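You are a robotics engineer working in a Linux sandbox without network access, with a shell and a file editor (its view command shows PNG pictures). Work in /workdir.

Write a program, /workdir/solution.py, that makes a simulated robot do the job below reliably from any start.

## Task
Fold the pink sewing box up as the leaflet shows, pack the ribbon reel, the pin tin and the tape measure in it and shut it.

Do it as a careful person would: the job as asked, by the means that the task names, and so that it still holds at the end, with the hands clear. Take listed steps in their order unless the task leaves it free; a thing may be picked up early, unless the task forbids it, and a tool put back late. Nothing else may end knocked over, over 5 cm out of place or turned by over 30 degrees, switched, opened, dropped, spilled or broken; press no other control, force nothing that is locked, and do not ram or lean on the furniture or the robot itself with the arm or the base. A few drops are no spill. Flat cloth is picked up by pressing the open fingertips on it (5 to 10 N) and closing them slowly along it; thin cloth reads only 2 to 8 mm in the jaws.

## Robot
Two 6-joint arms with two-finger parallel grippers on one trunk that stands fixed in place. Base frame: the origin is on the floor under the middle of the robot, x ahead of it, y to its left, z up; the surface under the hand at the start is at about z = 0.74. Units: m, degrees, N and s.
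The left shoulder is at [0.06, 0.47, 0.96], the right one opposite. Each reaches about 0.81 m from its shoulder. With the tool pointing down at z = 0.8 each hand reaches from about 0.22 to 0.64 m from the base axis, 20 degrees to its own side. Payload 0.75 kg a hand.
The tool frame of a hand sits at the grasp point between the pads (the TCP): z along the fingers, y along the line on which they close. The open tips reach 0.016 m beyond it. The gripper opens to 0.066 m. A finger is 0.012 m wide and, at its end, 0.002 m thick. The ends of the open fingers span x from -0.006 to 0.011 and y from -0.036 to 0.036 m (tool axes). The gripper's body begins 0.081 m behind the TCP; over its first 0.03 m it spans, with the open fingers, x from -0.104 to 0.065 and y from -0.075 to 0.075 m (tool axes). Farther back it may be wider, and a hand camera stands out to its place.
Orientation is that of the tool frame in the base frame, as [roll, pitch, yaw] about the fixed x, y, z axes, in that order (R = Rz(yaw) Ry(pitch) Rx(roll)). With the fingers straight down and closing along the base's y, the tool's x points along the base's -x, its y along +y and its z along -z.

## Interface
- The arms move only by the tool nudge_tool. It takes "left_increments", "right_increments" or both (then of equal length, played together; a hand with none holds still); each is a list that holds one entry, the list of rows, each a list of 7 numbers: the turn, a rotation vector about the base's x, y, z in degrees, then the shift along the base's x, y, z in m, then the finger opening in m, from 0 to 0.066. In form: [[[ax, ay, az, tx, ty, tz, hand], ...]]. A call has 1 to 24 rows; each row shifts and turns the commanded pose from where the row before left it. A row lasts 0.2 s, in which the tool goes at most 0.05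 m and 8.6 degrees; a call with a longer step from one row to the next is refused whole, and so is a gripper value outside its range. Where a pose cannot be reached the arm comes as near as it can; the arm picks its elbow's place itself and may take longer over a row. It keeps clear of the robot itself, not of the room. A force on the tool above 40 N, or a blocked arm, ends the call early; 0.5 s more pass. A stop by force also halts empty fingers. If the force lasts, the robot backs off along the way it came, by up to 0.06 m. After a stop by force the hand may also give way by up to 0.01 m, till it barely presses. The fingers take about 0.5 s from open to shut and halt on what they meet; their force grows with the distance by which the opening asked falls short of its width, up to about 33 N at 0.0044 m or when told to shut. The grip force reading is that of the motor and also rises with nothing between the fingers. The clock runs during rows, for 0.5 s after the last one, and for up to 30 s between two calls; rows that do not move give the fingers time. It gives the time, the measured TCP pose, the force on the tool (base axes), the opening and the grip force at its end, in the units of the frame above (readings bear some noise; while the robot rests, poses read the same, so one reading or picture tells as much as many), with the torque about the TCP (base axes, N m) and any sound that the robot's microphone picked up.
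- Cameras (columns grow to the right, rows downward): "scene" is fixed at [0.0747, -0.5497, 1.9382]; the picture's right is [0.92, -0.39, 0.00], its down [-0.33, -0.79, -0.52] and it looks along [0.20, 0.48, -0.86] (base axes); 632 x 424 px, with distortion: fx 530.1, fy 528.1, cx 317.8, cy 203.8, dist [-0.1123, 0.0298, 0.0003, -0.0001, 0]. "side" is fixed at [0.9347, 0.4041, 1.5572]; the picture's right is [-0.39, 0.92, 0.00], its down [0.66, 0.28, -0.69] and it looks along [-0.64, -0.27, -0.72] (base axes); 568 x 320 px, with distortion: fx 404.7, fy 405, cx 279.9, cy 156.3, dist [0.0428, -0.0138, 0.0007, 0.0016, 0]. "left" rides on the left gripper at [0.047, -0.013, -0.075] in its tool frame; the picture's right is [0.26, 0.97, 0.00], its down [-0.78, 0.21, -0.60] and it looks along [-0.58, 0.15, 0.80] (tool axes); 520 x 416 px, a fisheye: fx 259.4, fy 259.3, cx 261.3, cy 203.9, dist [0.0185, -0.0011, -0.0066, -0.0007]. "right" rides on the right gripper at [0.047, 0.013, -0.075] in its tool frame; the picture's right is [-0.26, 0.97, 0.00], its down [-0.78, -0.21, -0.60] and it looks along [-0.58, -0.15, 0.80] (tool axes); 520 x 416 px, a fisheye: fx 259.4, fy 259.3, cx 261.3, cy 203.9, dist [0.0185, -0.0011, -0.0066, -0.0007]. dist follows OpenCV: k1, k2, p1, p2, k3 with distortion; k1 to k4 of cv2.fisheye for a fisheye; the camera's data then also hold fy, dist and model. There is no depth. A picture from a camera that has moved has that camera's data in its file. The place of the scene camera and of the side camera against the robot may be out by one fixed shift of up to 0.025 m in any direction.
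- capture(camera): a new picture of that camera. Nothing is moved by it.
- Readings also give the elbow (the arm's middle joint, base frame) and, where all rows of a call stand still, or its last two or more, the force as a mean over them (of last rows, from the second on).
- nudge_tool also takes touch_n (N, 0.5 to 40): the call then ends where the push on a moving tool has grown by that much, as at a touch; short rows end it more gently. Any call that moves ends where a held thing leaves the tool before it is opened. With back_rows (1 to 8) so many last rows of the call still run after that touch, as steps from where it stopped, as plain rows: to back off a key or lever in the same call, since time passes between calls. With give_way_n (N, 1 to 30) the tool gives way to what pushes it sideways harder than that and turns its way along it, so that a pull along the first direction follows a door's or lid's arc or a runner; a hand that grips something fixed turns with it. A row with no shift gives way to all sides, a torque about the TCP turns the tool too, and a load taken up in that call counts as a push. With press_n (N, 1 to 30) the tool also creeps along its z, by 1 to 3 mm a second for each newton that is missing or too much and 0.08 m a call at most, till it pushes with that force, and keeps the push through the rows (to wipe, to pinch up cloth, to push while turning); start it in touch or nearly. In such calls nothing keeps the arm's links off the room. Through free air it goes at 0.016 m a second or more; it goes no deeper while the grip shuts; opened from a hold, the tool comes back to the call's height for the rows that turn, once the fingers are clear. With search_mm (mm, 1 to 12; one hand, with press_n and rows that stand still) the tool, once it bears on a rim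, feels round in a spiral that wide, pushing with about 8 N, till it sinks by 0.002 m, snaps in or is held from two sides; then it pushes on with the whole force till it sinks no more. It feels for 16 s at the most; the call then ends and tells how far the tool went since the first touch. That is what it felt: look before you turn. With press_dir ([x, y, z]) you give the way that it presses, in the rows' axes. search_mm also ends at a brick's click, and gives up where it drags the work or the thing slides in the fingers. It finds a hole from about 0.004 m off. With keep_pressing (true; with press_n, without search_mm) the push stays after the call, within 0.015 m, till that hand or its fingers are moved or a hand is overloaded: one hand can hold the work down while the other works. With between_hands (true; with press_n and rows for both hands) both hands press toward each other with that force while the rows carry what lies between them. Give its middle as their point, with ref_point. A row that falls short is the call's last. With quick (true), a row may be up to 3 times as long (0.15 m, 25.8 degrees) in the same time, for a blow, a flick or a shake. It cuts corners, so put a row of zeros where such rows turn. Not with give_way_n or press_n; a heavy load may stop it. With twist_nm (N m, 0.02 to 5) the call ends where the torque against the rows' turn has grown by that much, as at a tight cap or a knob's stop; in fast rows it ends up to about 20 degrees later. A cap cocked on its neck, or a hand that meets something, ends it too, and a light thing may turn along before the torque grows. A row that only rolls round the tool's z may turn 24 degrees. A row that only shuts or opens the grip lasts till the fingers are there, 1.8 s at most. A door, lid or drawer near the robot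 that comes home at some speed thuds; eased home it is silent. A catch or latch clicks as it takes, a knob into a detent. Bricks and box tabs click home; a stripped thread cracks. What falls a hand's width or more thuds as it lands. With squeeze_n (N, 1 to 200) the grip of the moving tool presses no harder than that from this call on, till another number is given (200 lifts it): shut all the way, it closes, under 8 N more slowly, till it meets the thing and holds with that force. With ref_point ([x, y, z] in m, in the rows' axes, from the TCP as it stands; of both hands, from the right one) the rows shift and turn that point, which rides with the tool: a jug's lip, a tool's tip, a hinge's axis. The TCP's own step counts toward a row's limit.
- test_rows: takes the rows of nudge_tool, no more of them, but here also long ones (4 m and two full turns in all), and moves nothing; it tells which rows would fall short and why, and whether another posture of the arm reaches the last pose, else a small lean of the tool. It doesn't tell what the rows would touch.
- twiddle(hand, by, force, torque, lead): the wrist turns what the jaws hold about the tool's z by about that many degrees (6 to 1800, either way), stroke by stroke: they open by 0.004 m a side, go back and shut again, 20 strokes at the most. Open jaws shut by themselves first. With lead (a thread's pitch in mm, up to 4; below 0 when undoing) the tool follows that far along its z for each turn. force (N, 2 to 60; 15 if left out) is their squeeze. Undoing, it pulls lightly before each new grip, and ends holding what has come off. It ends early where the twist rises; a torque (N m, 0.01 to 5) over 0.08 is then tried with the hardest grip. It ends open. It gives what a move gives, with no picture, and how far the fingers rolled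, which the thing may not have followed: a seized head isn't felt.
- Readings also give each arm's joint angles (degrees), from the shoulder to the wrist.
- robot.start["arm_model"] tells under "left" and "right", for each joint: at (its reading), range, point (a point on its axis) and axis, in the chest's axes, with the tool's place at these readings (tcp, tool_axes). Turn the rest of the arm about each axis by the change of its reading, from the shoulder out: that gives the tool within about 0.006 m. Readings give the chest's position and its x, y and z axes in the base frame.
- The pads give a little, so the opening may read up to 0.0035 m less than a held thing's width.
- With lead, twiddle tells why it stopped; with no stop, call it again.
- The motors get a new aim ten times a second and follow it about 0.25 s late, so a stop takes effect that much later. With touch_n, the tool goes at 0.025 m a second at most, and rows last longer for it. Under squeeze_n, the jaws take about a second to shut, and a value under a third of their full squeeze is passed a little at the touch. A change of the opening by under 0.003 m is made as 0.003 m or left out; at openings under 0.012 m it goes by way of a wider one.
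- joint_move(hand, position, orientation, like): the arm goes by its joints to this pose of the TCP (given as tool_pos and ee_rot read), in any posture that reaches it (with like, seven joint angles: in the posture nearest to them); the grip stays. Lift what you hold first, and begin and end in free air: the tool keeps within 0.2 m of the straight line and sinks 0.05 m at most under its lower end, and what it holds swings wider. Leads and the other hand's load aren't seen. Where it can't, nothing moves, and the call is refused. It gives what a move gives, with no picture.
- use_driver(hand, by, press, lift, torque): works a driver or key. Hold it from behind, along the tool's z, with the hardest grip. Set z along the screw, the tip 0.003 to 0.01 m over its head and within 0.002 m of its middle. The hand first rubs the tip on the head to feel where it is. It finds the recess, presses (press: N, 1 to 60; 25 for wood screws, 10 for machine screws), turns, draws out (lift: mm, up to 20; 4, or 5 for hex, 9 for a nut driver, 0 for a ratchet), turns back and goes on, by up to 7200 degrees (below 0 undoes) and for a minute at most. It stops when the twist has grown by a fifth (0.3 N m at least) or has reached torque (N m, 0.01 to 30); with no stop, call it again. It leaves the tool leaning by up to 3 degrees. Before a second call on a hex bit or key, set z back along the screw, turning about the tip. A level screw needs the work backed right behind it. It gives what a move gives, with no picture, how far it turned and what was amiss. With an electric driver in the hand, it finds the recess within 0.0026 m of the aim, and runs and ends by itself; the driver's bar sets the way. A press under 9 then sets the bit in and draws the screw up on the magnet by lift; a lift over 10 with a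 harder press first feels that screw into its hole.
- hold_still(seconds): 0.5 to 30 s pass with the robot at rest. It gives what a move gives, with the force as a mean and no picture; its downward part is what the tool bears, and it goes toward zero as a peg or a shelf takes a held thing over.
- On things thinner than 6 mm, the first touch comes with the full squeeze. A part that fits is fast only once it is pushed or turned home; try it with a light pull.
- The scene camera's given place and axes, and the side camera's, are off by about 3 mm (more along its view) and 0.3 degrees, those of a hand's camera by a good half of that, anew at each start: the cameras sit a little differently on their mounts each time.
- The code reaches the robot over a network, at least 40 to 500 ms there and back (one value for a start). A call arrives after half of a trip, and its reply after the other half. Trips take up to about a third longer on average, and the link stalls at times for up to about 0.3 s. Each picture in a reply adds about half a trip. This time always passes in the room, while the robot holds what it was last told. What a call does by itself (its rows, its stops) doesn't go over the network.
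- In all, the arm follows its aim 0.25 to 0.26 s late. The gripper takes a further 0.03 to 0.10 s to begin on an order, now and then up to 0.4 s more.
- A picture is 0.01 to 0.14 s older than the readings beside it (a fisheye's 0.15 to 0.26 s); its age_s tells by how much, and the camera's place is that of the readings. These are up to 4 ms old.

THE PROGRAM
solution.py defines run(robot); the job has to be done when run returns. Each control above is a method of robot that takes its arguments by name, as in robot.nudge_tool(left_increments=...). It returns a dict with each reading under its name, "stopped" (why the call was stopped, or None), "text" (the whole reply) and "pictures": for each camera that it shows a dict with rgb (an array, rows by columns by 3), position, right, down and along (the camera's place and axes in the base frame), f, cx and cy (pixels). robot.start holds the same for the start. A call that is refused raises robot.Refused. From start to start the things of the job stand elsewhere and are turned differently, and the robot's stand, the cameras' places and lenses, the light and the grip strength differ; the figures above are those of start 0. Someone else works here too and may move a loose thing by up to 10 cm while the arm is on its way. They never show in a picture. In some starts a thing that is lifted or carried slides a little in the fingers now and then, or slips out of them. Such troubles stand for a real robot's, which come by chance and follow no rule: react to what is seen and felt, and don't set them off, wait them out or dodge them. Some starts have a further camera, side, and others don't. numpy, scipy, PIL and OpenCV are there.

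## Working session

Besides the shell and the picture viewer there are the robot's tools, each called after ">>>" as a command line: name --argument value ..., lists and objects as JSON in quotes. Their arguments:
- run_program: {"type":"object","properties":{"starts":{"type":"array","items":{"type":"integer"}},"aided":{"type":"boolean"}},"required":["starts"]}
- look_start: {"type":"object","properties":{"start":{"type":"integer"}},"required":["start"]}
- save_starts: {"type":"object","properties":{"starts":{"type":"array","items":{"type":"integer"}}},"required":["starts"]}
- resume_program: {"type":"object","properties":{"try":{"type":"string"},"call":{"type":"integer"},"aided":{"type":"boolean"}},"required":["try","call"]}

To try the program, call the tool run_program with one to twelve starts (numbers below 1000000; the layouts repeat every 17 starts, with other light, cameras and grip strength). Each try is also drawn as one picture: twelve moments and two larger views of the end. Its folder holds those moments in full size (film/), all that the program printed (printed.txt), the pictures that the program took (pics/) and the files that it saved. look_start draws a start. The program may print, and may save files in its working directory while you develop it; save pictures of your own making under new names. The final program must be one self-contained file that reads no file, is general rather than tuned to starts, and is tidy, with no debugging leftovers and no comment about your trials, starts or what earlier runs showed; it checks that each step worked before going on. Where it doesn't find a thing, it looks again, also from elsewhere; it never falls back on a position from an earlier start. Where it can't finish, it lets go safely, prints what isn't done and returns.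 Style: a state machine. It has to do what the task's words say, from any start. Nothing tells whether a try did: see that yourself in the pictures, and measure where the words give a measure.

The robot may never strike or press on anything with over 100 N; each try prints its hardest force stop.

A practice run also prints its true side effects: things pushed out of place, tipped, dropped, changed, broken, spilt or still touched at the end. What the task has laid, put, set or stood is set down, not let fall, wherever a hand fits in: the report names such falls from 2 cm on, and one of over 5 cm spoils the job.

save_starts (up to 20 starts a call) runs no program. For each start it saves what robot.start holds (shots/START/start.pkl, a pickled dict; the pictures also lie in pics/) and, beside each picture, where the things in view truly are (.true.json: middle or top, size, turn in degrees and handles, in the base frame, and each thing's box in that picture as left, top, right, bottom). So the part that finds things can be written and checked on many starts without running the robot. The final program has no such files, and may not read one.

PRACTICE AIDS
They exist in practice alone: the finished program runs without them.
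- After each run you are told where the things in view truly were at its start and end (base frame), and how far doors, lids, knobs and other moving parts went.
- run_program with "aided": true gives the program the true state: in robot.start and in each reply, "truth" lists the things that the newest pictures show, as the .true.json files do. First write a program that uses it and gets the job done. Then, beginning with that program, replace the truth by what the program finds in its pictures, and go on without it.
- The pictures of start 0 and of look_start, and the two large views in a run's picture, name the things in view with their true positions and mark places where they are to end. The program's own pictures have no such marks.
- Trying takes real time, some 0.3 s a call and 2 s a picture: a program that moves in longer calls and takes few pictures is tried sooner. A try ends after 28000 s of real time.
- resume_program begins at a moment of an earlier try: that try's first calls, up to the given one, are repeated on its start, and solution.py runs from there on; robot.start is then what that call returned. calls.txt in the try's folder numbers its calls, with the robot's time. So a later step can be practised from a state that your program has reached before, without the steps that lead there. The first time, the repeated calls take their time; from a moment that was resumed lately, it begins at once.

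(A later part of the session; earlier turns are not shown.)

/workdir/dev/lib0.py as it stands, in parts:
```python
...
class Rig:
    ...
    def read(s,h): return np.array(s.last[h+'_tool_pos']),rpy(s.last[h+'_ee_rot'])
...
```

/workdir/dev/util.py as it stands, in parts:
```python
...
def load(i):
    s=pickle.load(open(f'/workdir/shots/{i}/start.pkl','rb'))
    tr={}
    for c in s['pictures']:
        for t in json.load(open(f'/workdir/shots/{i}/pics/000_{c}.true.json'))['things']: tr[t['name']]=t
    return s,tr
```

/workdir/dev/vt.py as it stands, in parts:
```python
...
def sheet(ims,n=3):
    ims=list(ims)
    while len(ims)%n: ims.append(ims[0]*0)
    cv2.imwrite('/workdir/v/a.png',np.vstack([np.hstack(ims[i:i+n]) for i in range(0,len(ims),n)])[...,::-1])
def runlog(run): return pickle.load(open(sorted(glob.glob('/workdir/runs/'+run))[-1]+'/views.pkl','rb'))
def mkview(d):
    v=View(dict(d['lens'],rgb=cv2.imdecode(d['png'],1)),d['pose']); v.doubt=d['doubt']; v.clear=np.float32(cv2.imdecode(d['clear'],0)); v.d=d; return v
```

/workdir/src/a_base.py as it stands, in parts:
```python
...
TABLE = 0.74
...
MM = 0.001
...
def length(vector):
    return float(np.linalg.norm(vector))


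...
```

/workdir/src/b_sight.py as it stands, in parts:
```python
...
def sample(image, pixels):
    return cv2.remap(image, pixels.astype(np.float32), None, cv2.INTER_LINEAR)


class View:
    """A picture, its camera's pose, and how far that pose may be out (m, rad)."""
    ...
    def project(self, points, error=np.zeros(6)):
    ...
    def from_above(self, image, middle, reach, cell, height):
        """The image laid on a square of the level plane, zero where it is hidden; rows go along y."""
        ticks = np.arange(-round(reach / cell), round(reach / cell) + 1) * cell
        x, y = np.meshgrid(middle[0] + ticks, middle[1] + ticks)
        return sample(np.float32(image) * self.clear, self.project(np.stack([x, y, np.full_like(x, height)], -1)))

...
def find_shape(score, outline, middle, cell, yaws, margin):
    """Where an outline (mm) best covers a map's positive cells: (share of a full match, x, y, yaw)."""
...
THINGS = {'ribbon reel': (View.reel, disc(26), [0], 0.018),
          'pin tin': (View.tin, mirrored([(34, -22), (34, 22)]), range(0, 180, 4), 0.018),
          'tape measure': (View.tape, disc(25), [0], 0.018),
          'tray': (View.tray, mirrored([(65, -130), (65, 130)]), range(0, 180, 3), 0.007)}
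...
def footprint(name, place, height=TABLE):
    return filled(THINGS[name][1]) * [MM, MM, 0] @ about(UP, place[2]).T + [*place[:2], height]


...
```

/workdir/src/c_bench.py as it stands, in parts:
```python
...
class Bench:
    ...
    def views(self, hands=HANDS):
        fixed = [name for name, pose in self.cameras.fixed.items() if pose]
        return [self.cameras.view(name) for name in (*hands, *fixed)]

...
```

```bash
cd /workdir && cat build.py dev/harness.py ed.py lk.py mockall.sh dev/vt.py; ls runs | tail -5; ls dev
```

```text
"""build.py [final] [until=STEP] [faults=N] [resume=RUN:CALL] [out=FILE]"""
import sys,glob,pickle,base64,zlib
o=dict(a.split('=') if '=' in a else (a,1) for a in sys.argv[1:])
s='\n\n'.join(open(f).read().rstrip('\n')+'\n' for f in sorted(glob.glob('/workdir/src/*.py')))
if 'final' not in o:
    res=None
    if 'resume' in o:
        r,c=o['resume'].split(':'); d=sorted(glob.glob('/workdir/runs/'+r+'*'))[-1]
        res=base64.b64encode(zlib.compress(pickle.dumps(pickle.load(open(d+'/states.pkl','rb'))[int(c)]))).decode()
    s+=open('/workdir/dev/harness.py').read()+f"_UNTIL, _FAULTS, _RESUME = {o.get('until')!r}, {int(o.get('faults',99))}, {res!r}\n"
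open(o.get('out','/workdir/solution.py'),'w').write(s)


# ================================================================ development harness (never in the final build)
import base64 as _b64, pickle as _pk, sys as _sys, time as _time, traceback as _tb, copy as _copy, zlib as _z
np.set_printoptions(precision=1, suppress=True, linewidth=250)
_NAMES = {'front wall': 'front', 'wall top': 'top', 'inner wall': 'inner', 'back wall': 'back', 'lid': 'lid', 'lid flap': 'flap'}
for _k, _n in ((-1, 'left'), (1, 'right')):
    _NAMES.update({_n + ' side': ('side', _k), _n + ' front ear': ('front ear', _k), _n + ' back ear': ('back ear', _k), _n + ' lid wing': ('wing', _k)})
_STEPS = 'calibrate survey slide crease side ears square front knee wrap drag clear back wing flap pack shut recover'.split()
class _D: n = 0; out = []; truth = {}; fresh = set(); views = []; looks = []; states = {}; job = None; mock = False; t = 0; state = ''; last = None; cpu = 0; stop = None
def _short(n): return n[:2] if isinstance(n, str) else n[0][0] + '-+'[n[1] > 0]
def _P(*a): _D.out.append(' '.join(str(x) for x in a))
def _tbox():
    b = _D.truth.get('pink sewing box')
    if b is None: return None
    ang = {_NAMES[n[16:]]: t['now'] for n, t in _D.truth.items() if n[16:] in _NAMES}
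    return Box((*b['centre'][:2], b['yaw']), ang)
def _bs(b, ref=None):
    if b is None: return ''
    fresh = {_NAMES[n[16:]] for n in _D.fresh if n[16:] in _NAMES}
    s = '(%.0f %.0f %.1f)' % (b.place[0] * 1e3, b.place[1] * 1e3, b.place[2])
    if ref is not None: s += ' d(%.0f %.0f %.1f)' % tuple((b.place - ref.place) * [1e3, 1e3, 1])
    for n, a in b.angles.items():
        if abs(a) > 2.5 or ref is not None and abs(ref.angles[n]) > 2.5:
            s += ' %s%.0f' % (_short(n) + ':', a) + ('' if ref is None else ('/' if n in fresh else '?') + '%.0f' % ref.angles[n])
    return s
class _Counted:
    def __init__(s, r): s.r = r; s.start = r.start; s.Refused = r.Refused; s.see(r.start)
    def see(s, rep):
        for t in rep.get('truth') or []: _D.truth[t['name']] = t; _D.fresh.add(t['name'])
        if 'left_tool_pos' in rep: _D.last = {k: v for k, v in rep.items() if k not in ('pictures', 'arm_model', 'truth')}
        _D.t = rep.get('time_s', _D.t)
    def __getattr__(s, k):
        f = getattr(s.r, k)
        def call(*a, **kw):
            _D.n += 1
            if k != 'capture': _D.fresh = set()
            rep = f(*a, **kw); s.see(rep)
            if rep.get('stopped'): _P('   !! STOP', _D.n, rep['text'][:260].replace('\n', ' | '))
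            heard = re.search(r'[^\n.]*heard[^\n.]*', rep.get('text', ''))
            if heard: _P('   !! SOUND', _D.n, heard[0][-80:])
            return rep
        return call
def _where():
    f, o = _sys._getframe(2), []
    while f and f.f_code.co_name not in ('run', '_step'):
        if f.f_code.co_name not in ('move', 'go', '_move', '_log'): o.append('%s:%d' % (f.f_code.co_name, f.f_lineno))
        f = f.f_back
    return '<'.join([x.split(':')[0] for x in o[:-1]] + o[-1:])
_move0 = Rig.move
def _move(s, ways, *a, **k):
    w = _where(); _D.where = w
    try: _move0(s, ways, *a, **k)
    finally:
        job, t = _D.job, _tbox(); o = '  %d %.0fs %s' % (_D.n, _D.t, w)
        for h in HANDS:
            if h in ways or h in job.busy:
                b = job.box or WORLD; arm = s.arms[h]
                o += ' |%s %s e%s F%s w%.1f' % (h[0].upper(), b.local(arm.pose()[0]).round().astype(int), (arm.error() @ b.axes * 1e3).round().astype(int), (np.array(s.reply[h + '_wrist_force']) @ b.axes).round().astype(int), s.opening(h) * 1e3)
        if t is not None and not _D.mock:
            p = getattr(_D, 'prev', t); d = (t.place - p.place) * [1e3, 1e3, 1]; o += ' ||'
            if np.abs(d).max() > 1.1: o += ' box+%s' % d.round().astype(int)
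            if _D.truth['pink sewing box'].get('tilt', 0) > 1: o += ' tilt%s' % _D.truth['pink sewing box']['tilt']
            o += ''.join(' %s:%.0f' % (_short(n), x) for n, x in t.angles.items() if abs(x - p.angles[n]) > 2)
            _D.prev = Box(t.place if np.abs(d).max() > 1.1 else p.place, {n: x if abs(x - p.angles[n]) > 2 else p.angles[n] for n, x in t.angles.items()})
        _P(re.sub(r'\[ +', '[', re.sub(r'(?<=\S)  +', ' ', o)))
Rig.move = _move
_view0 = Cameras.view
def _view(s, name):
    v = _view0(s, name); v.number = len(_D.views)
    lens = {k: x for k, x in v.lens.items() if k != 'rgb'}
    _D.views.append(dict(call=_D.n, cam=name, state=_D.state, where=_where(), lens=lens, png=cv2.imencode('.png', np.asarray(v.lens['rgb']))[1], pose=(v.origin, v.axes), doubt=v.doubt, clear=cv2.imencode('.png', np.uint8(v.clear))[1], truth=dict(_D.truth), fresh=set(_D.fresh), q={h: (a.q, a.offset, a.gap) for h, a in s.rig.arms.items()}))
    return v
Cameras.view = _view
def _wrap(cls, name, after):
    f = getattr(cls, name)
    def _log(s, *a, **k):
        first, before, t0 = len(_D.views), getattr(s, 'box', None), _time.process_time()
        r = f(s, *a, **k); after(s, r, first, before, _time.process_time() - t0, *a, **k); return r
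    setattr(cls, name, _log)
def _measured(s, fit, first, before, cpu, views, expect, *a, **k):
    _P('  LOOK %d v%d share %.2f found %d cpu %.1f' % (len(_D.looks), views[0].number, fit.share, fit.found, cpu), _bs(fit.box, _tbox()))
    _D.looks.append(dict(views=[v.number for v in views], before=(before.place, before.angles), expect=expect, after=(fit.box.place, fit.box.angles), state=_D.state))
_wrap(Bench, 'measure', _measured)
_wrap(Bench, 'glance', lambda s, r, first, before, cpu, *a, **k: _D.mock or _P('  glance v%d' % first, (s.box.place - before.place) * [1e3, 1e3, 1], 'vs truth', '' if _tbox() is None else (s.box.place - _tbox().place) * [1e3, 1e3, 1]))
_wrap(Cameras, 'sight', lambda s, r, first, before, cpu, hand, *a: _P('  sight v%d' % first, hand, len(s.sightings), 'discord %.1f' % s.discord, np.degrees(s.errors[hand][:6]), _bs(r, _tbox())))
_choose0 = Room.choose
def _choose(s, options, poses, *a, **k):
    w = _where(); t0 = _time.process_time()
    try: r = _choose0(s, options, poses, *a, **k)
    except Fault:
        if options:
            rank = sorted([(min((v, n) for way in poses(*o[1:]) for n, v in s.margins(way).items()), o[1:]) for o in options[::max(1, len(options) // 150)]], key=lambda x: -x[0][0])
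            _P('   !! NOROOM', w, [(round(m[0]), m[1], _tidy(o)) for m, o in rank[:3]])
        raise
    cpu = _time.process_time() - t0; m = min((v, n) for way in poses(*r) for n, v in s.margins(way).items())
    _P('   choose', w, s.arm.hand, _tidy(r), '%.0f %s' % m, 'cpu %.1f' % cpu, '!! TIGHT' * bool(m[0] < 2)); return r
def _tidy(o): return str([np.round(x).astype(int).tolist() for x in o]).replace(',', '')
Room.choose = _choose
_find0 = find_thing
def find_thing(name, views, middle, reach, *a, **k):
    r = _find0(name, views, middle, reach, *a, **k); t = _D.truth.get(name.replace('tray', 'notions tray'))
    _P('  find', name, 'v%d' % views[0].number, None if r is None else r * [1e3, 1e3, 1], 'truth', t and (np.array(t['centre']) * 1e3, t['yaw'], t.get('tilt'))); return r
class _Stop(Exception): pass
def _snapshot(job):
    return _copy.deepcopy(dict(n=_D.n, job={k: v for k, v in job.__dict__.items() if k not in ('rig', 'arms', 'cameras', 'box')}, box=job.box and (job.box.place, job.box.angles), arms={h: a.__dict__ for h, a in job.arms.items()},
                cameras={k: v for k, v in job.cameras.__dict__.items() if k not in ('rig', 'outline')}, clicks=job.rig.clicks, truth=_D.truth, last=_D.last))
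def _stepper(name):
    f = getattr(Job, name)
    def _step(job, *a):
        if _sys._getframe(1).f_code.co_name != 'run': return f(job, *a)
        _D.state = ' '.join(map(str, (name, *a))); snap = _snapshot(job); snap['job']['tries'][(name, *a)] -= 1; _D.states[_D.n] = snap
        _P('== call %d %.0fs %s' % (_D.n, _D.t, _D.state), job.goal * [1e3, 1e3, 1] if name in ('slide', 'drag', 'clear') else '')
        if name == _UNTIL or name == 'recover' and job.tries['recover',] > _FAULTS: raise _Stop
        try: return f(job, *a)
        except Fault as e: _P('   !! FAULT', _D.state, e, [x.lineno for x in _tb.extract_tb(e.__traceback__)][1:]); raise
    setattr(Job, name, _step)
for _n in _STEPS:
    if hasattr(Job, _n): _stepper(_n)
_init0 = Job.__init__
def _init(job, robot):
    st = _pk.loads(_z.decompress(_b64.b64decode(_RESUME))) if _RESUME else None
    if st:
        if 'left_tool_pos' not in robot.start: robot.start.update(st['last'])
        robot.start.setdefault('pictures', {})
    _init0(job, robot); _D.job = job
    if st:
        _D.n = st['n']; job.__dict__.update(st['job']); job.box = st['box'] and Box(*st['box']); job.cameras.__dict__.update(st['cameras']); job.rig.clicks = st['clicks']; _D.truth = {**st['truth'], **_D.truth}
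        for h, a in job.arms.items(): a.__dict__.update(st['arms'][h])
Job.__init__ = _init
_run0 = run
def run(robot):
    try: _run0(_Counted(robot))
    except _Stop: _P('stopped for development')
    except Exception: _P('   !! CRASH', _tb.format_exc()); print(_tb.format_exc())
    _P('== end call %d %.0fs cpu %.0f' % (_D.n, _D.t, _time.process_time()), _bs(_tbox()))
    open('out.txt', 'w').write('\n'.join(_D.out) + '\n')
    if not _D.mock:
        _pk.dump(dict(views=_D.views, looks=_D.looks), open('views.pkl', 'wb')); _pk.dump(_D.states, open('states.pkl', 'wb'))
import sys
class F:
    def __init__(s,p): s.p='/workdir/'+p; s.s=open(s.p).read()
    def r(s,a,b,n=1):
        c=s.s.count(a)
        if c==0 or (n and c!=n): print('!! count',c,repr(a[:70]))
        s.s=s.s.replace(a,b); return s
    def cut(s,a,b,new):
        i=s.s.index(a); j=s.s.index(b,i) if b else len(s.s); s.s=s.s[:i]+new+s.s[j:]; return s
    def w(s): open(s.p,'w').write(s.s)
A,B,C,D=[F('src/'+n) for n in ('a_base.py','b_sight.py','c_bench.py','d_job.py')]
def done(): [f.w() for f in (A,B,C,D)]
"""lk.py RUNGLOB lN|vN ... : draws looks (all their views) or single views"""
exec(open('/workdir/dev/vt.py').read())
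ims=[]
for a in sys.argv[1:]:
    if a[0] not in 'lv': L=runlog(a); continue
    if a[0]=='l':
        n,*sel=a[1:].split(':'); l=L['looks'][int(n)]
        for i in ([l['views'][int(c)] for c in sel[0]] if sel else l['views']): ims.append(draw(mkview(L['views'][i]),Box(*l['after']),size=(500,390),text=f"{a} v{i} {L['views'][i]['cam']}"))
    else:
        d=L['views'][int(a[1:])]; v=mkview(d); im=(255*(v.lens['rgb']/255.)**0.8*(0.6+0.4*v.clear[...,None])).astype(np.uint8); im=cv2.resize(im,(500,390)); cv2.putText(im,a+' '+d['cam'],(4,382),0,0.5,(255,255,0),1); ims.append(im)
sheet(ims,min(3,len(ims)))
#!/bin/bash
# mockall.sh [seed] [layouts]
S=${1:-0}; shift; LS=${@:-$(seq 0 16)}
export OMP_NUM_THREADS=1 OPENBLAS_NUM_THREADS=1
echo $LS | tr ' ' '\n' | xargs -P2 -I{} sh -c "python3 /workdir/dev/mock2.py {} $S >/dev/null"
for L in $LS; do echo "#$L $(grep -E '== call.*(slide|drag|clear)' /tmp/mock/${L}_$S/out.txt | sed "s/.*s \(.\).*\[/\1[/; s/\. */ /g" | tr '\n' ' ') $(grep '== end' /tmp/mock/${L}_$S/out.txt | cut -c8-)"; grep -E "!!" /tmp/mock/${L}_$S/out.txt | grep -v "FAULT.*XXX" | sed "s/:[0-9]*//; s/cpu.*//" | awk '!s[$0]++' | cut -c6-${W:-150} | head -${N:-6}; done
import pickle,glob,time,sys,numpy as np,cv2
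np.set_printoptions(precision=1,suppress=True,linewidth=220)
exec(open('/workdir/src/a_base.py').read()+open('/workdir/src/b_sight.py').read())
NAMES={'front wall':'front','wall top':'top','inner wall':'inner','back wall':'back','lid':'lid','lid flap':'flap'}
for k,n in ((-1,'left'),(1,'right')): NAMES.update({n+' side':('side',k),n+' front ear':('front ear',k),n+' back ear':('back ear',k),n+' lid wing':('wing',k)})
def short(n): return n[:2] if isinstance(n,str) else n[0][0]+'-+'[n[1]>0]
def true_box(tr):
    b=tr['pink sewing box']; return Box((*b['centre'][:2],b['yaw']),{NAMES[n[16:]]:t['now'] for n,t in tr.items() if n[16:] in NAMES})
OL=Outline()
def draw(view,box,err=np.zeros(6),k=2,size=(560,440),text=''):
    im=(255*(view.lens['rgb']/255.)**0.8*(0.5+0.5*view.clear[...,None])).astype(np.uint8)
    pts=OL.seen_from(box,view.origin)[0]; seen,J,miss=OL.match(box,{},view,err,np.zeros(9)); px=view.project(pts,err)[seen]
    if view.lens['model']=='fisheye': k=size[0]/520; c=np.array([260,size[1]/k/2])
    else: c=view.project(box.at(0,70,20))
    M=np.array([[k,0,size[0]/2-k*c[0]],[0,k,size[1]/2-k*c[1]]]); im=cv2.warpAffine(im,M,size,flags=cv2.INTER_CUBIC)
    for p,m in zip(px,miss): cv2.circle(im,tuple(np.round(16*(M@[*p,1])).astype(int).tolist()),20,(0,255,0) if abs(m)<2 else (255,0,0),-1,cv2.LINE_AA,4)
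    cv2.putText(im,text,(4,size[1]-8),0,0.5,(255,255,0),1); return im
def sheet(ims,n=3):
    ims=list(ims)
    while len(ims)%n: ims.append(ims[0]*0)
    cv2.imwrite('/workdir/v/a.png',np.vstack([np.hstack(ims[i:i+n]) for i in range(0,len(ims),n)])[...,::-1])
def runlog(run): return pickle.load(open(sorted(glob.glob('/workdir/runs/'+run))[-1]+'/views.pkl','rb'))
def mkview(d):
    v=View(dict(d['lens'],rgb=cv2.imdecode(d['png'],1)),d['pose']); v.doubt=d['doubt']; v.clear=np.float32(cv2.imdecode(d['clear'],0)); v.d=d; return v
039_start14
039_start16
039_start2
039_start4
039_start9
an10.py
an11.py
an12.py
an13.py
an2.py
an3.py
an4.py
an5.py
an6.py
an7.py
an8.py
an9.py
avg.npz
cal.py
ctl.py
devrig.py
e1.py
e10.py
e11.py
e12.py
e13.py
e14.py
e15.py
e16.py
e17.py
e18.py
e19.py
e2.py
e20.py
e3.py
e4.py
e5.py
e6.py
e7.py
e8.py
e9.py
flap.py
fmap.py
harness.py
kin.py
kinlib.py
lib0.py
mock.py
mock2.py
model.py
poses.pkl
steps.py
steps2.py
util.py
vis0.py
vt.py
```

```bash
cd /workdir && cut -c1-210 runs/039_start9/out.txt | head -90
```

```text
== call 0 0s calibrate 
  3 4s calibrate:1115 |L [-41 232 253] e[0 2 13] F[10 -5 3] w66.0 |R [-23 -170 224] e[0 -1 4] F[-6 -9 -3] w66.0 ||
  sight v6 left 1 discord 0.6 [ 0.  -0.3 -0.3  1.3 -0.2  0.2] (347 44 -4.8) d(-8 -5 -1.8)
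  sight v7 right 2 discord 0.8 [-0.1 -0.2 -0.  -1.3 -0.2  1.3] (358 45 -2.4) d(3 -4 0.6)
  10 7s calibrate:1115 |L [-27 195 173] e[-1 2 13] F[1 -1 5] w66.0 |R [-11 -105 145] e[2 1 5] F[2 2 5] w66.0 ||
  sight v8 left 3 discord 1.0 [-0.  -0.4 -0.2  0.9 -0.7  2.2] (360 46 -2.8) d(5 -3 0.2)
  sight v9 right 4 discord 1.1 [-0.2 -0.1  0.2 -1.3 -0.7  1.3] (361 46 -2.6) d(6 -3 0.4)
  13 11s calibrate:1115 |L [-28 134 191] e[-1 2 11] F[-6 8 -2] w66.0 |R [-10 -206 165] e[1 1 5] F[7 8 -2] w66.0 ||
  sight v10 left 5 discord 1.3 [-0.2 -0.2 -0.2  0.9 -0.7  2.1] (359 46 -2.6) d(4 -3 0.4)
  sight v11 right 6 discord 1.2 [-0.1 -0.1  0.4 -1.3 -0.6  1.7] (358 45 -2.8) d(3 -4 0.2)
  16 15s calibrate:1115 |L [-9 235 193] e[0 1 13] F[-10 2 -2] w66.0 |R [-35 -247 264] e[1 0 4] F[-7 -8 -4] w66.0 ||
  sight v12 left 7 discord 1.3 [-0.1 -0.4 -0.1  0.9 -0.6  2.1] (358 46 -2.8) d(3 -3 0.2)
  sight v13 right 8 discord 1.5 [ 0.   0.   0.1 -1.4 -0.6  1.9] (358 46 -2.7) d(3 -3 0.3)
  19 20s travel<park<calibrate:1126 |L [7 302 283] e[0 1 13] F[0 0 -7] w66.0 |R [37 -314 225] e[0 1 5] F[1 1 4] w66.0 ||
== call 21 20s survey 
   choose vantage<seek<survey:1145 right [0 -147 0] 89 wrist cpu 0.0 
  22 23s travel<seek<survey:1145 |R [46 -300 229] e[1 1 4] F[-10 -7 -4] w66.0 ||
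  find ribbon reel v16 [ 361. -302.    0.] truth (array([ 357., -297.,  753.]), 52.0, 0)
  find pin tin v16 [ 435. -339.   68.] truth (array([ 432., -336.,  753.]), 66.0, 0)
  find tape measure v16 [ 505. -375.    0.] truth (array([ 508., -373.,  753.]), 72.0, 0)
   choose vantage<seek<survey:1146 right [0 -158 0] 93 wrist cpu 0.0 
  26 25s travel<seek<survey:1146 |R [53 -386 231] e[0 3 5] F[12 5 3] w66.0 ||
  find tray v19 [ 433.7 -341.1   63. ] truth (array([ 432., -336.,  744.]), 62.0, 0)
== call 29 25s slide [375. 125.  10.]
   choose slide:1217 left [[30 290] 0 0] 34 straight cpu 0.0 
  30 28s travel<park<slide:1219 |R [37 -314 225] e[0 1 5] F[2 1 5] w66.0 ||
  31 31s arrive<slide:1220 |L [29 290 30] e[-1 0 13] F[3 0 4] w60.1 ||
  32 32s arrive<slide:1220 |L [29 290 16] e[-1 0 -1] F[-8 3 4] w60.1 ||
  glance v22 [ 0.7 -0.   0.1] vs truth [ 3.8 -2.7  0.3]
  36 34s tow<slide:1222 |L [31 290 6] e[1 0 3] F[-1 1 12] w60.1 ||
  37 38s tow<slide:1222 |L [-21 368 5] e[1 -1 2] F[4 -2 4] w59.8 || box+[-2 64 8]
  38 40s lift_off<tow<slide:1222 |L [-22 368 101] e[0 -1 1] F[-1 1 -7] w60.1 ||
   choose vantage<look<slide:1224 left [0 122 0] 45 reach cpu 0.0 
  39 43s travel<look<slide:1224 |L [-46 -11 271] e[2 0 -3] F[-6 13 -6] w66.0 ||
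  LOOK 0 v25 share 0.93 found 698 cpu 0.2 (356 110 5.1) d(3 -3 0.1)
== call 43 43s slide [375. 125.  10.]
   choose slide:1217 left [[0 0] 0 0] 77 straight cpu 0.0 
  44 46s arrive<slide:1220 |L [0 2 15] e[0 2 -2] F[-1 1 3] w60.1 ||
  45 48s arrive<slide:1220 |L [1 -2 19] e[1 -2 2] F[-1 2 -6] w60.1 ||
  46 48s arrive<slide:1220 |L [0 0 15] e[0 0 -2] F[3 -4 4] w60.1 ||
  glance v29 [ 0.1  0.2 -0. ] vs truth [ 3.5 -2.4  0.1]
  50 50s tow<slide:1222 |L [1 -1 5] e[1 0 2] F[-8 9 9] w60.1 ||
  51 53s tow<slide:1222 |L [20 10 5] e[1 -2 2] F[-5 6 15] w59.8 || box+[16 12 2]
  52 55s lift_off<tow<slide:1222 |L [20 12 101] e[0 -1 1] F[-1 2 -6] w60.1 ||
   choose vantage<look<slide:1224 left [0 122 0] 45 reach cpu 0.0 
  53 58s travel<look<slide:1224 |L [-49 -12 276] e[0 -1 1] F[-1 2 -7] w66.0 ||
  LOOK 1 v32 share 0.93 found 701 cpu 0.1 (372 123 7.1) d(3 -2 0.1)
== call 57 58s crease -1 
   choose __init__<side_edge<crease:1234 right [[-141 -60] 4 44 90] 10 stand cpu 0.1 
   choose hold_down<crease:1235 left [110 -60 24 125] 36 straight cpu 0.0 
  58 61s arrive<hold_down<crease:1235 |L [112 -66 19] e[-1 -1 -1] F[0 0 4] w8.1 ||
  59 63s arrive<hold_down<crease:1235 |L [115 -65 19] e[2 0 0] F[4 -5 -6] w8.1 ||
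  60 64s arrive<hold_down<crease:1235 |L [114 -65 21] e[0 0 2] F[9 -10 -7] w8.1 ||
  61 65s hold_down<crease:1235 |L [113 -65 9] e[0 -1 4] F[-9 11 9] w8.1 ||
  62 66s hold_down<crease:1235 |L [113 -65 9] e[0 0 1] F[5 -5 19] w8.1 ||
  glance v36 [ 0.5 -0.   0.1] vs truth [ 3.9 -2.1  0.1]
  66 70s arrive<land<crease:1236 |L [112 -65 9] e[0 0 1] F[3 -5 20] w8.1 |R [-119 -57 25] e[0 -2 4] F[-4 -6 5] w66.0 ||
  67 71s arrive<land<crease:1236 |L [112 -65 9] e[0 0 1] F[4 -3 20] w8.1 |R [-118 -56 20] e[0 0 -1] F[-7 -9 6] w66.0 ||
  68 73s land<crease:1236 |L [113 -64 9] e[0 0 1] F[4 -5 18] w8.1 |R [-117 -54 12] e[1 2 8] F[-8 -16 15] w66.0 ||
  69 76s bear_on<crease:1237 |L [112 -64 9] e[0 0 1] F[20 -10 19] w8.1 |R [-108 -54 11] e[1 2 -1] F[-15 -1 4] w66.0 ||
  71 84s crease:1238 |L [113 -64 9] e[0 0 1] F[14 -5 19] w8.1 |R [-73 -54 131] e[8 1 10] F[-14 -1 -2] w66.0 || box+[13 4 -1] tilt30 fr:4 ba:9 s+:30 s-:6
  72 86s crease:1240 |L [113 -64 9] e[0 0 1] F[6 -6 21] w8.1 |R [-119 -54 122] e[-1 2 1] F[-2 0 -6] w66.0 || box+[-12 -2 0] tilt6 fr:2 ba:1 s+:6 s-:1
  73 89s lift_off<crease:1242 |L [112 -64 102] e[-1 0 2] F[-1 2 -6] w8.1 || s+:10
  74 92s travel<look<crease:1243 |R [-41 -390 222] e[1 1 2] F[9 4 0] w66.0 ||
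   choose vantage<look<crease:1243 left [0 125 0] 46 reach cpu 0.0 
  75 94s travel<look<crease:1243 |L [-50 -9 276] e[-1 2 1] F[-1 1 -7] w66.0 ||
  LOOK 2 v39 share 0.92 found 710 cpu 0.5 (373 125 6.4) d(3 -2 0.4) s+:8/10
== call 79 94s crease 1 
  80 98s travel<park<side_edge<crease:1234 |L [42 299 271] e[1 1 1] F[11 -2 4] w66.0 ||
   choose __init__<side_edge<crease:1234 left [[141 20] 12 20 90] 12 leaflet cpu 0.1 
   choose hold_down<crease:1235 right [-110 20 24 -94] 10 stand cpu 0.0 
  81 102s arrive<hold_down<crease:1235 |R [-110 28 21] e[-1 3 1] F[2 5 4] w8.1 ||
  82 104s arrive<hold_down<crease:1235 |R [-107 26 20] e[3 0 0] F[10 19 -5] w8.1 ||
  83 105s arrive<hold_down<crease:1235 |R [-109 25 20] e[0 0 1] F[10 19 -5] w8.1 ||
  84 106s hold_down<crease:1235 |R [-110 27 10] e[0 2 5] F[-8 -13 8] w8.1 || box+[1 2 0]
  85 108s hold_down<crease:1235 |R [-111 26 10] e[-1 1 1] F[9 18 19] w8.1 ||
  glance v43 [ 1.5  1.3 -0.2] vs truth [ 3.4 -2.7  0.3]
  89 111s arrive<land<crease:1236 |L [118 18 24] e[-1 4 1] F[4 -1 2] w66.0 |R [-113 25 10] e[-1 0 1] F[11 21 20] w8.1 ||
  90 112s arrive<land<crease:1236 |L [120 14 22] e[1 0 -1] F[-13 8 2] w66.0 |R [-113 25 10] e[-1 0 1] F[11 21 19] w8.1 ||
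  91 113s arrive<land<crease:1236 |L [119 14 24] e[0 0 1] F[14 -10 -4] w66.0 |R [-113 25 10] e[-1 0 1] F[11 21 19] w8.1 ||
  92 115s land<crease:1236 |L [120 14 13] e[1 -1 7] F[-14 11 12] w64.8 |R [-112 24 9] e[-1 0 0] F[11 21 19] w8.1 ||
  93 118s bear_on<crease:1237 |L [105 11 18] e[-5 -3 5] F[10 0 -4] w66.0 |R [-113 24 9] e[-1 0 0] F[-7 2 22] w8.1 || s+:15
  95 125s crease:1238 |L [69 11 124] e[-9 -4 2] F[16 -6 -2] w66.0 |R [-113 24 10] e[-2 0 1] F[-6 4 22] w8.1 || box+[-10 -3 0] tilt26 ba:8 s+:26 s-:26 w-:2
  96 128s crease:1240 |L [115 12 124] e[0 -2 1] F[-1 1 -6] w66.0 |R [-113 24 10] e[-2 0 1] F[11 21 21] w8.1 || box+[9 1 0] tilt4 ba:1 s+:13 s-:4
  97 130s lift_off<crease:1242 |R [-112 23 100] e[0 -1 0] F[-1 -3 -6] w8.1 || s-:8
  98 134s travel<look<crease:1243 |R [-38 -397 219] e[0 -2 -1] F[10 6 0] w66.0 ||
   choose vantage<look<crease:1243 left [0 126 0] 48 reach cpu 0.0 
  99 137s travel<look<crease:1243 |L [-47 -13 276] e[1 -2 2] F[7 -12 3] w66.0 ||
  LOOK 3 v46 share 0.93 found 721 cpu 0.5 (372 124 6.3) d(2 -2 0.3) s+:10/13 s-:5/8
== call 103 137s side 1 
```

```bash
cd /workdir && cat > /tmp/t1.py <<'EOF'
exec(open('/workdir/dev/vt.py').read())
for run in sorted(glob.glob('/workdir/runs/039*')):
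    L=pickle.load(open(run+'/views.pkl','rb'))
    for i,d in enumerate(L['views']):
        if not d['state'].startswith('survey') and not d['state'].startswith('drag'): continue
        v=mkview(d); o=f"{run[-7:]} v{i} {d['cam']:5s}"
        for name in THINGS:
            t=d['truth'].get(name.replace('tray','notions tray'))
            colour, outline, yaws, height = THINGS[name]
            size=np.linalg.norm(outline, axis=1).max() * MM
            image, found = colour(v), (0, 0.43,-0.25)
            for span, cell in ((0.26 + size + 0.02, max(0.004, size / 20)), (size + 0.03, max(0.001, size / 60))):
                score = v.from_above(image, found[1:3], span, cell, TABLE + height)
                found = find_shape(score, outline, np.array(found[1:3]), cell, yaws, max(12, 170 * size))
            pts=footprint(name,found[1:],TABLE+height); c=pts.mean(0); pts=c+(pts-c)*(1+0.012/size)
            sh=sample(v.clear,v.project(pts)[None]).mean()
            o+=' | %s %.2f c%.2f e%3.0f'%(name[:4],found[0],sh,1e3*length(np.array(found[1:3])-t['centre'][:2]))
        print(o)
EOF
python3 /tmp/t1.py
```

```text
_start1 v16 right | ribb 0.87 c1.00 e  2 | pin  0.75 c1.00 e  1 | tape 0.58 c1.00 e 10 | tray 0.91 c1.00 e  2
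_start1 v17 scene | ribb 0.60 c0.98 e 17 | pin  0.69 c1.00 e 24 | tape 0.42 c0.73 e 18 | tray 0.56 c0.71 e  4
_start1 v18 side  | ribb 0.16 c0.31 e302 | pin  0.31 c0.47 e 39 | tape 0.38 c1.00 e464 | tray 0.50 c0.99 e507
_start1 v19 right | ribb 0.92 c1.00 e  2 | pin  0.87 c1.00 e  2 | tape 0.73 c1.00 e  4 | tray 0.87 c0.97 e  2
_start1 v20 scene | ribb 0.60 c0.99 e 19 | pin  0.69 c1.00 e 24 | tape 0.42 c0.73 e 18 | tray 0.56 c0.71 e  4
_start1 v21 side  | ribb 0.16 c0.31 e302 | pin  0.31 c0.47 e 39 | tape 0.40 c1.00 e463 | tray 0.50 c0.99 e506
start14 v16 right | ribb 0.81 c0.85 e  6 | pin  0.86 c1.00 e  8 | tape 0.64 c0.86 e 14 | tray 0.69 c0.78 e  7
start14 v17 scene | ribb 0.59 c1.00 e 10 | pin  0.65 c1.00 e  9 | tape 0.24 c1.00 e295 | tray 0.51 c0.59 e 14
start14 v18 side  | ribb 0.54 c1.00 e 25 | pin  0.20 c0.24 e 16 | tape 0.36 c1.00 e372 | tray 0.48 c1.00 e373
start14 v19 right | ribb 0.92 c1.00 e  8 | pin  0.86 c1.00 e  9 | tape 0.73 c1.00 e 11 | tray 0.86 c0.97 e  9
start14 v20 scene | ribb 0.59 c1.00 e 11 | pin  0.65 c1.00 e  9 | tape 0.23 c1.00 e295 | tray 0.51 c0.59 e 14
start14 v21 side  | ribb 0.55 c1.00 e 25 | pin  0.27 c0.35 e367 | tape 0.35 c1.00 e352 | tray 0.47 c1.00 e375
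start16 v16 right | ribb 0.81 c0.95 e  3 | pin  0.60 c0.71 e  9 | tape 0.74 c1.00 e  3 | tray 0.73 c0.84 e  4
start16 v17 scene | ribb 0.60 c1.00 e  1 | pin  0.60 c1.00 e 23 | tape 0.60 c1.00 e135 | tray 0.73 c0.91 e  7
start16 v18 side  | ribb 0.34 c0.39 e  6 | pin  0.21 c0.23 e245 | tape 0.41 c1.00 e156 | tray 0.33 c0.32 e  4
start16 v19 right | ribb 0.86 c1.00 e  2 | pin  0.89 c1.00 e  4 | tape 0.87 c1.00 e  4 | tray 0.85 c0.97 e  4
start16 v20 scene | ribb 0.60 c1.00 e  2 | pin  0.60 c1.00 e 22 | tape 0.60 c1.00 e135 | tray 0.73 c0.91 e  7
start16 v21 side  | ribb 0.79 c1.00 e  4 | pin  0.82 c1.00 e  3 | tape 0.69 c1.00 e  2 | tray 0.82 c1.00 e  4
start16 v22 right | ribb 0.86 c1.00 e  2 | pin  0.89 c1.00 e  4 | tape 0.87 c1.00 e  4 | tray 0.85 c0.97 e  4
start16 v23 scene | ribb 0.60 c1.00 e  2 | pin  0.60 c1.00 e 22 | tape 0.60 c1.00 e135 | tray 0.73 c0.91 e  7
start16 v24 side  | ribb 0.79 c1.00 e  4 | pin  0.82 c1.00 e  3 | tape 0.68 c1.00 e  2 | tray 0.82 c1.00 e  4
start16 v25 right | ribb 0.85 c1.00 e  2 | pin  0.89 c1.00 e  3 | tape 0.86 c1.00 e  4 | tray 0.78 c0.98 e  5
start16 v26 scene | ribb 0.58 c1.00 e  2 | pin  0.60 c1.00 e 23 | tape 0.57 c1.00 e  1 | tray 0.83 c1.00 e  5
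start16 v27 side  | ribb 0.20 c0.32 e366 | pin  0.56 c0.61 e  5 | tape 0.75 c1.00 e  4 | tray 0.36 c0.45 e  3
_start2 v16 right | ribb 0.83 c1.00 e  8 | pin  0.89 c1.00 e  4 | tape 0.87 c1.00 e  4 | tray 0.82 c0.95 e  6
_start2 v17 scene | ribb 0.62 c1.00 e 16 | pin  0.58 c1.00 e 17 | tape 0.57 c1.00 e 11 | tray 0.87 c1.00 e  7
_start2 v18 side  | ribb 0.76 c1.00 e  4 | pin  0.80 c1.00 e  3 | tape 0.70 c1.00 e  2 | tray 0.81 c0.97 e  4
_start2 v19 right | ribb 0.83 c1.00 e  8 | pin  0.90 c1.00 e  5 | tape 0.87 c1.00 e  4 | tray 0.83 c0.97 e  6
_start2 v20 scene | ribb 0.62 c1.00 e 16 | pin  0.58 c1.00 e 16 | tape 0.57 c1.00 e 11 | tray 0.87 c1.00 e  4
_start2 v21 side  | ribb 0.76 c1.00 e  4 | pin  0.80 c1.00 e  3 | tape 0.70 c1.00 e  2 | tray 0.72 c0.90 e  4
_start4 v16 right | ribb 0.89 c1.00 e  3 | pin  0.87 c1.00 e  2 | tape 0.61 c0.77 e  2 | tray 0.79 c0.86 e  4
_start4 v17 scene | ribb 0.67 c1.00 e  4 | pin  0.62 c1.00 e 13 | tape 0.58 c1.00 e  5 | tray 0.92 c1.00 e  4
_start4 v18 side  | ribb 0.66 c0.99 e  8 | pin  0.69 c0.96 e  4 | tape 0.23 c0.42 e303 | tray 0.49 c1.00 e465
_start4 v19 right | ribb 0.82 c1.00 e  4 | pin  0.86 c1.00 e  3 | tape 0.82 c1.00 e  2 | tray 0.85 c0.94 e  4
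_start4 v20 scene | ribb 0.67 c1.00 e  4 | pin  0.62 c1.00 e 13 | tape 0.58 c1.00 e  5 | tray 0.92 c1.00 e  4
_start4 v21 side  | ribb 0.66 c0.75 e  5 | pin  0.69 c0.96 e  4 | tape 0.21 c0.29 e203 | tray 0.50 c1.00 e465
_start9 v16 right | ribb 0.93 c1.00 e  6 | pin  0.86 c1.00 e  4 | tape 0.58 c0.77 e  4 | tray 0.79 c0.89 e  6
_start9 v17 scene | ribb 0.27 c0.49 e259 | pin  0.28 c0.39 e286 | tape 0.34 c1.00 e342 | tray 0.56 c1.00 e480
_start9 v18 side  | ribb 0.27 c0.43 e193 | pin  0.27 c0.37 e255 | tape 0.28 c0.47 e297 | tray 0.47 c0.65 e324
_start9 v19 right | ribb 0.93 c1.00 e  4 | pin  0.89 c1.00 e  4 | tape 0.75 c1.00 e  6 | tray 0.83 c0.97 e  4
_start9 v20 scene | ribb 0.27 c0.48 e259 | pin  0.28 c0.39 e287 | tape 0.33 c1.00 e343 | tray 0.56 c1.00 e480
_start9 v21 side  | ribb 0.27 c0.43 e193 | pin  0.28 c0.39 e257 | tape 0.30 c0.48 e297 | tray 0.47 c0.66 e324
```

```bash
cd /workdir && cat > /tmp/t2.py <<'EOF'
exec(open('/workdir/dev/vt.py').read())
ims=[]
for run,i in (('039_start1',16),('039_start1',19),('039_start14',19),('039_start9',19)):
    L=runlog(run); d=L['views'][i]; v=mkview(d); t=d['truth']['notions tray']
    rgb=np.dstack([v.from_above(v.lens['rgb'][...,k],t['centre'],0.13,0.0007,TABLE+0.018) for k in range(3)]).astype(np.uint8)
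    sc=np.dstack([127+127*v.from_above(f(v),t['centre'],0.13,0.0007,TABLE+0.018).clip(-1,1) for f in (View.tape,View.reel,View.tin)]).astype(np.uint8)
    ims.append(np.vstack([rgb,sc]))
sheet(ims,4)
EOF
python3 /tmp/t2.py
```

```text
(no output)
```

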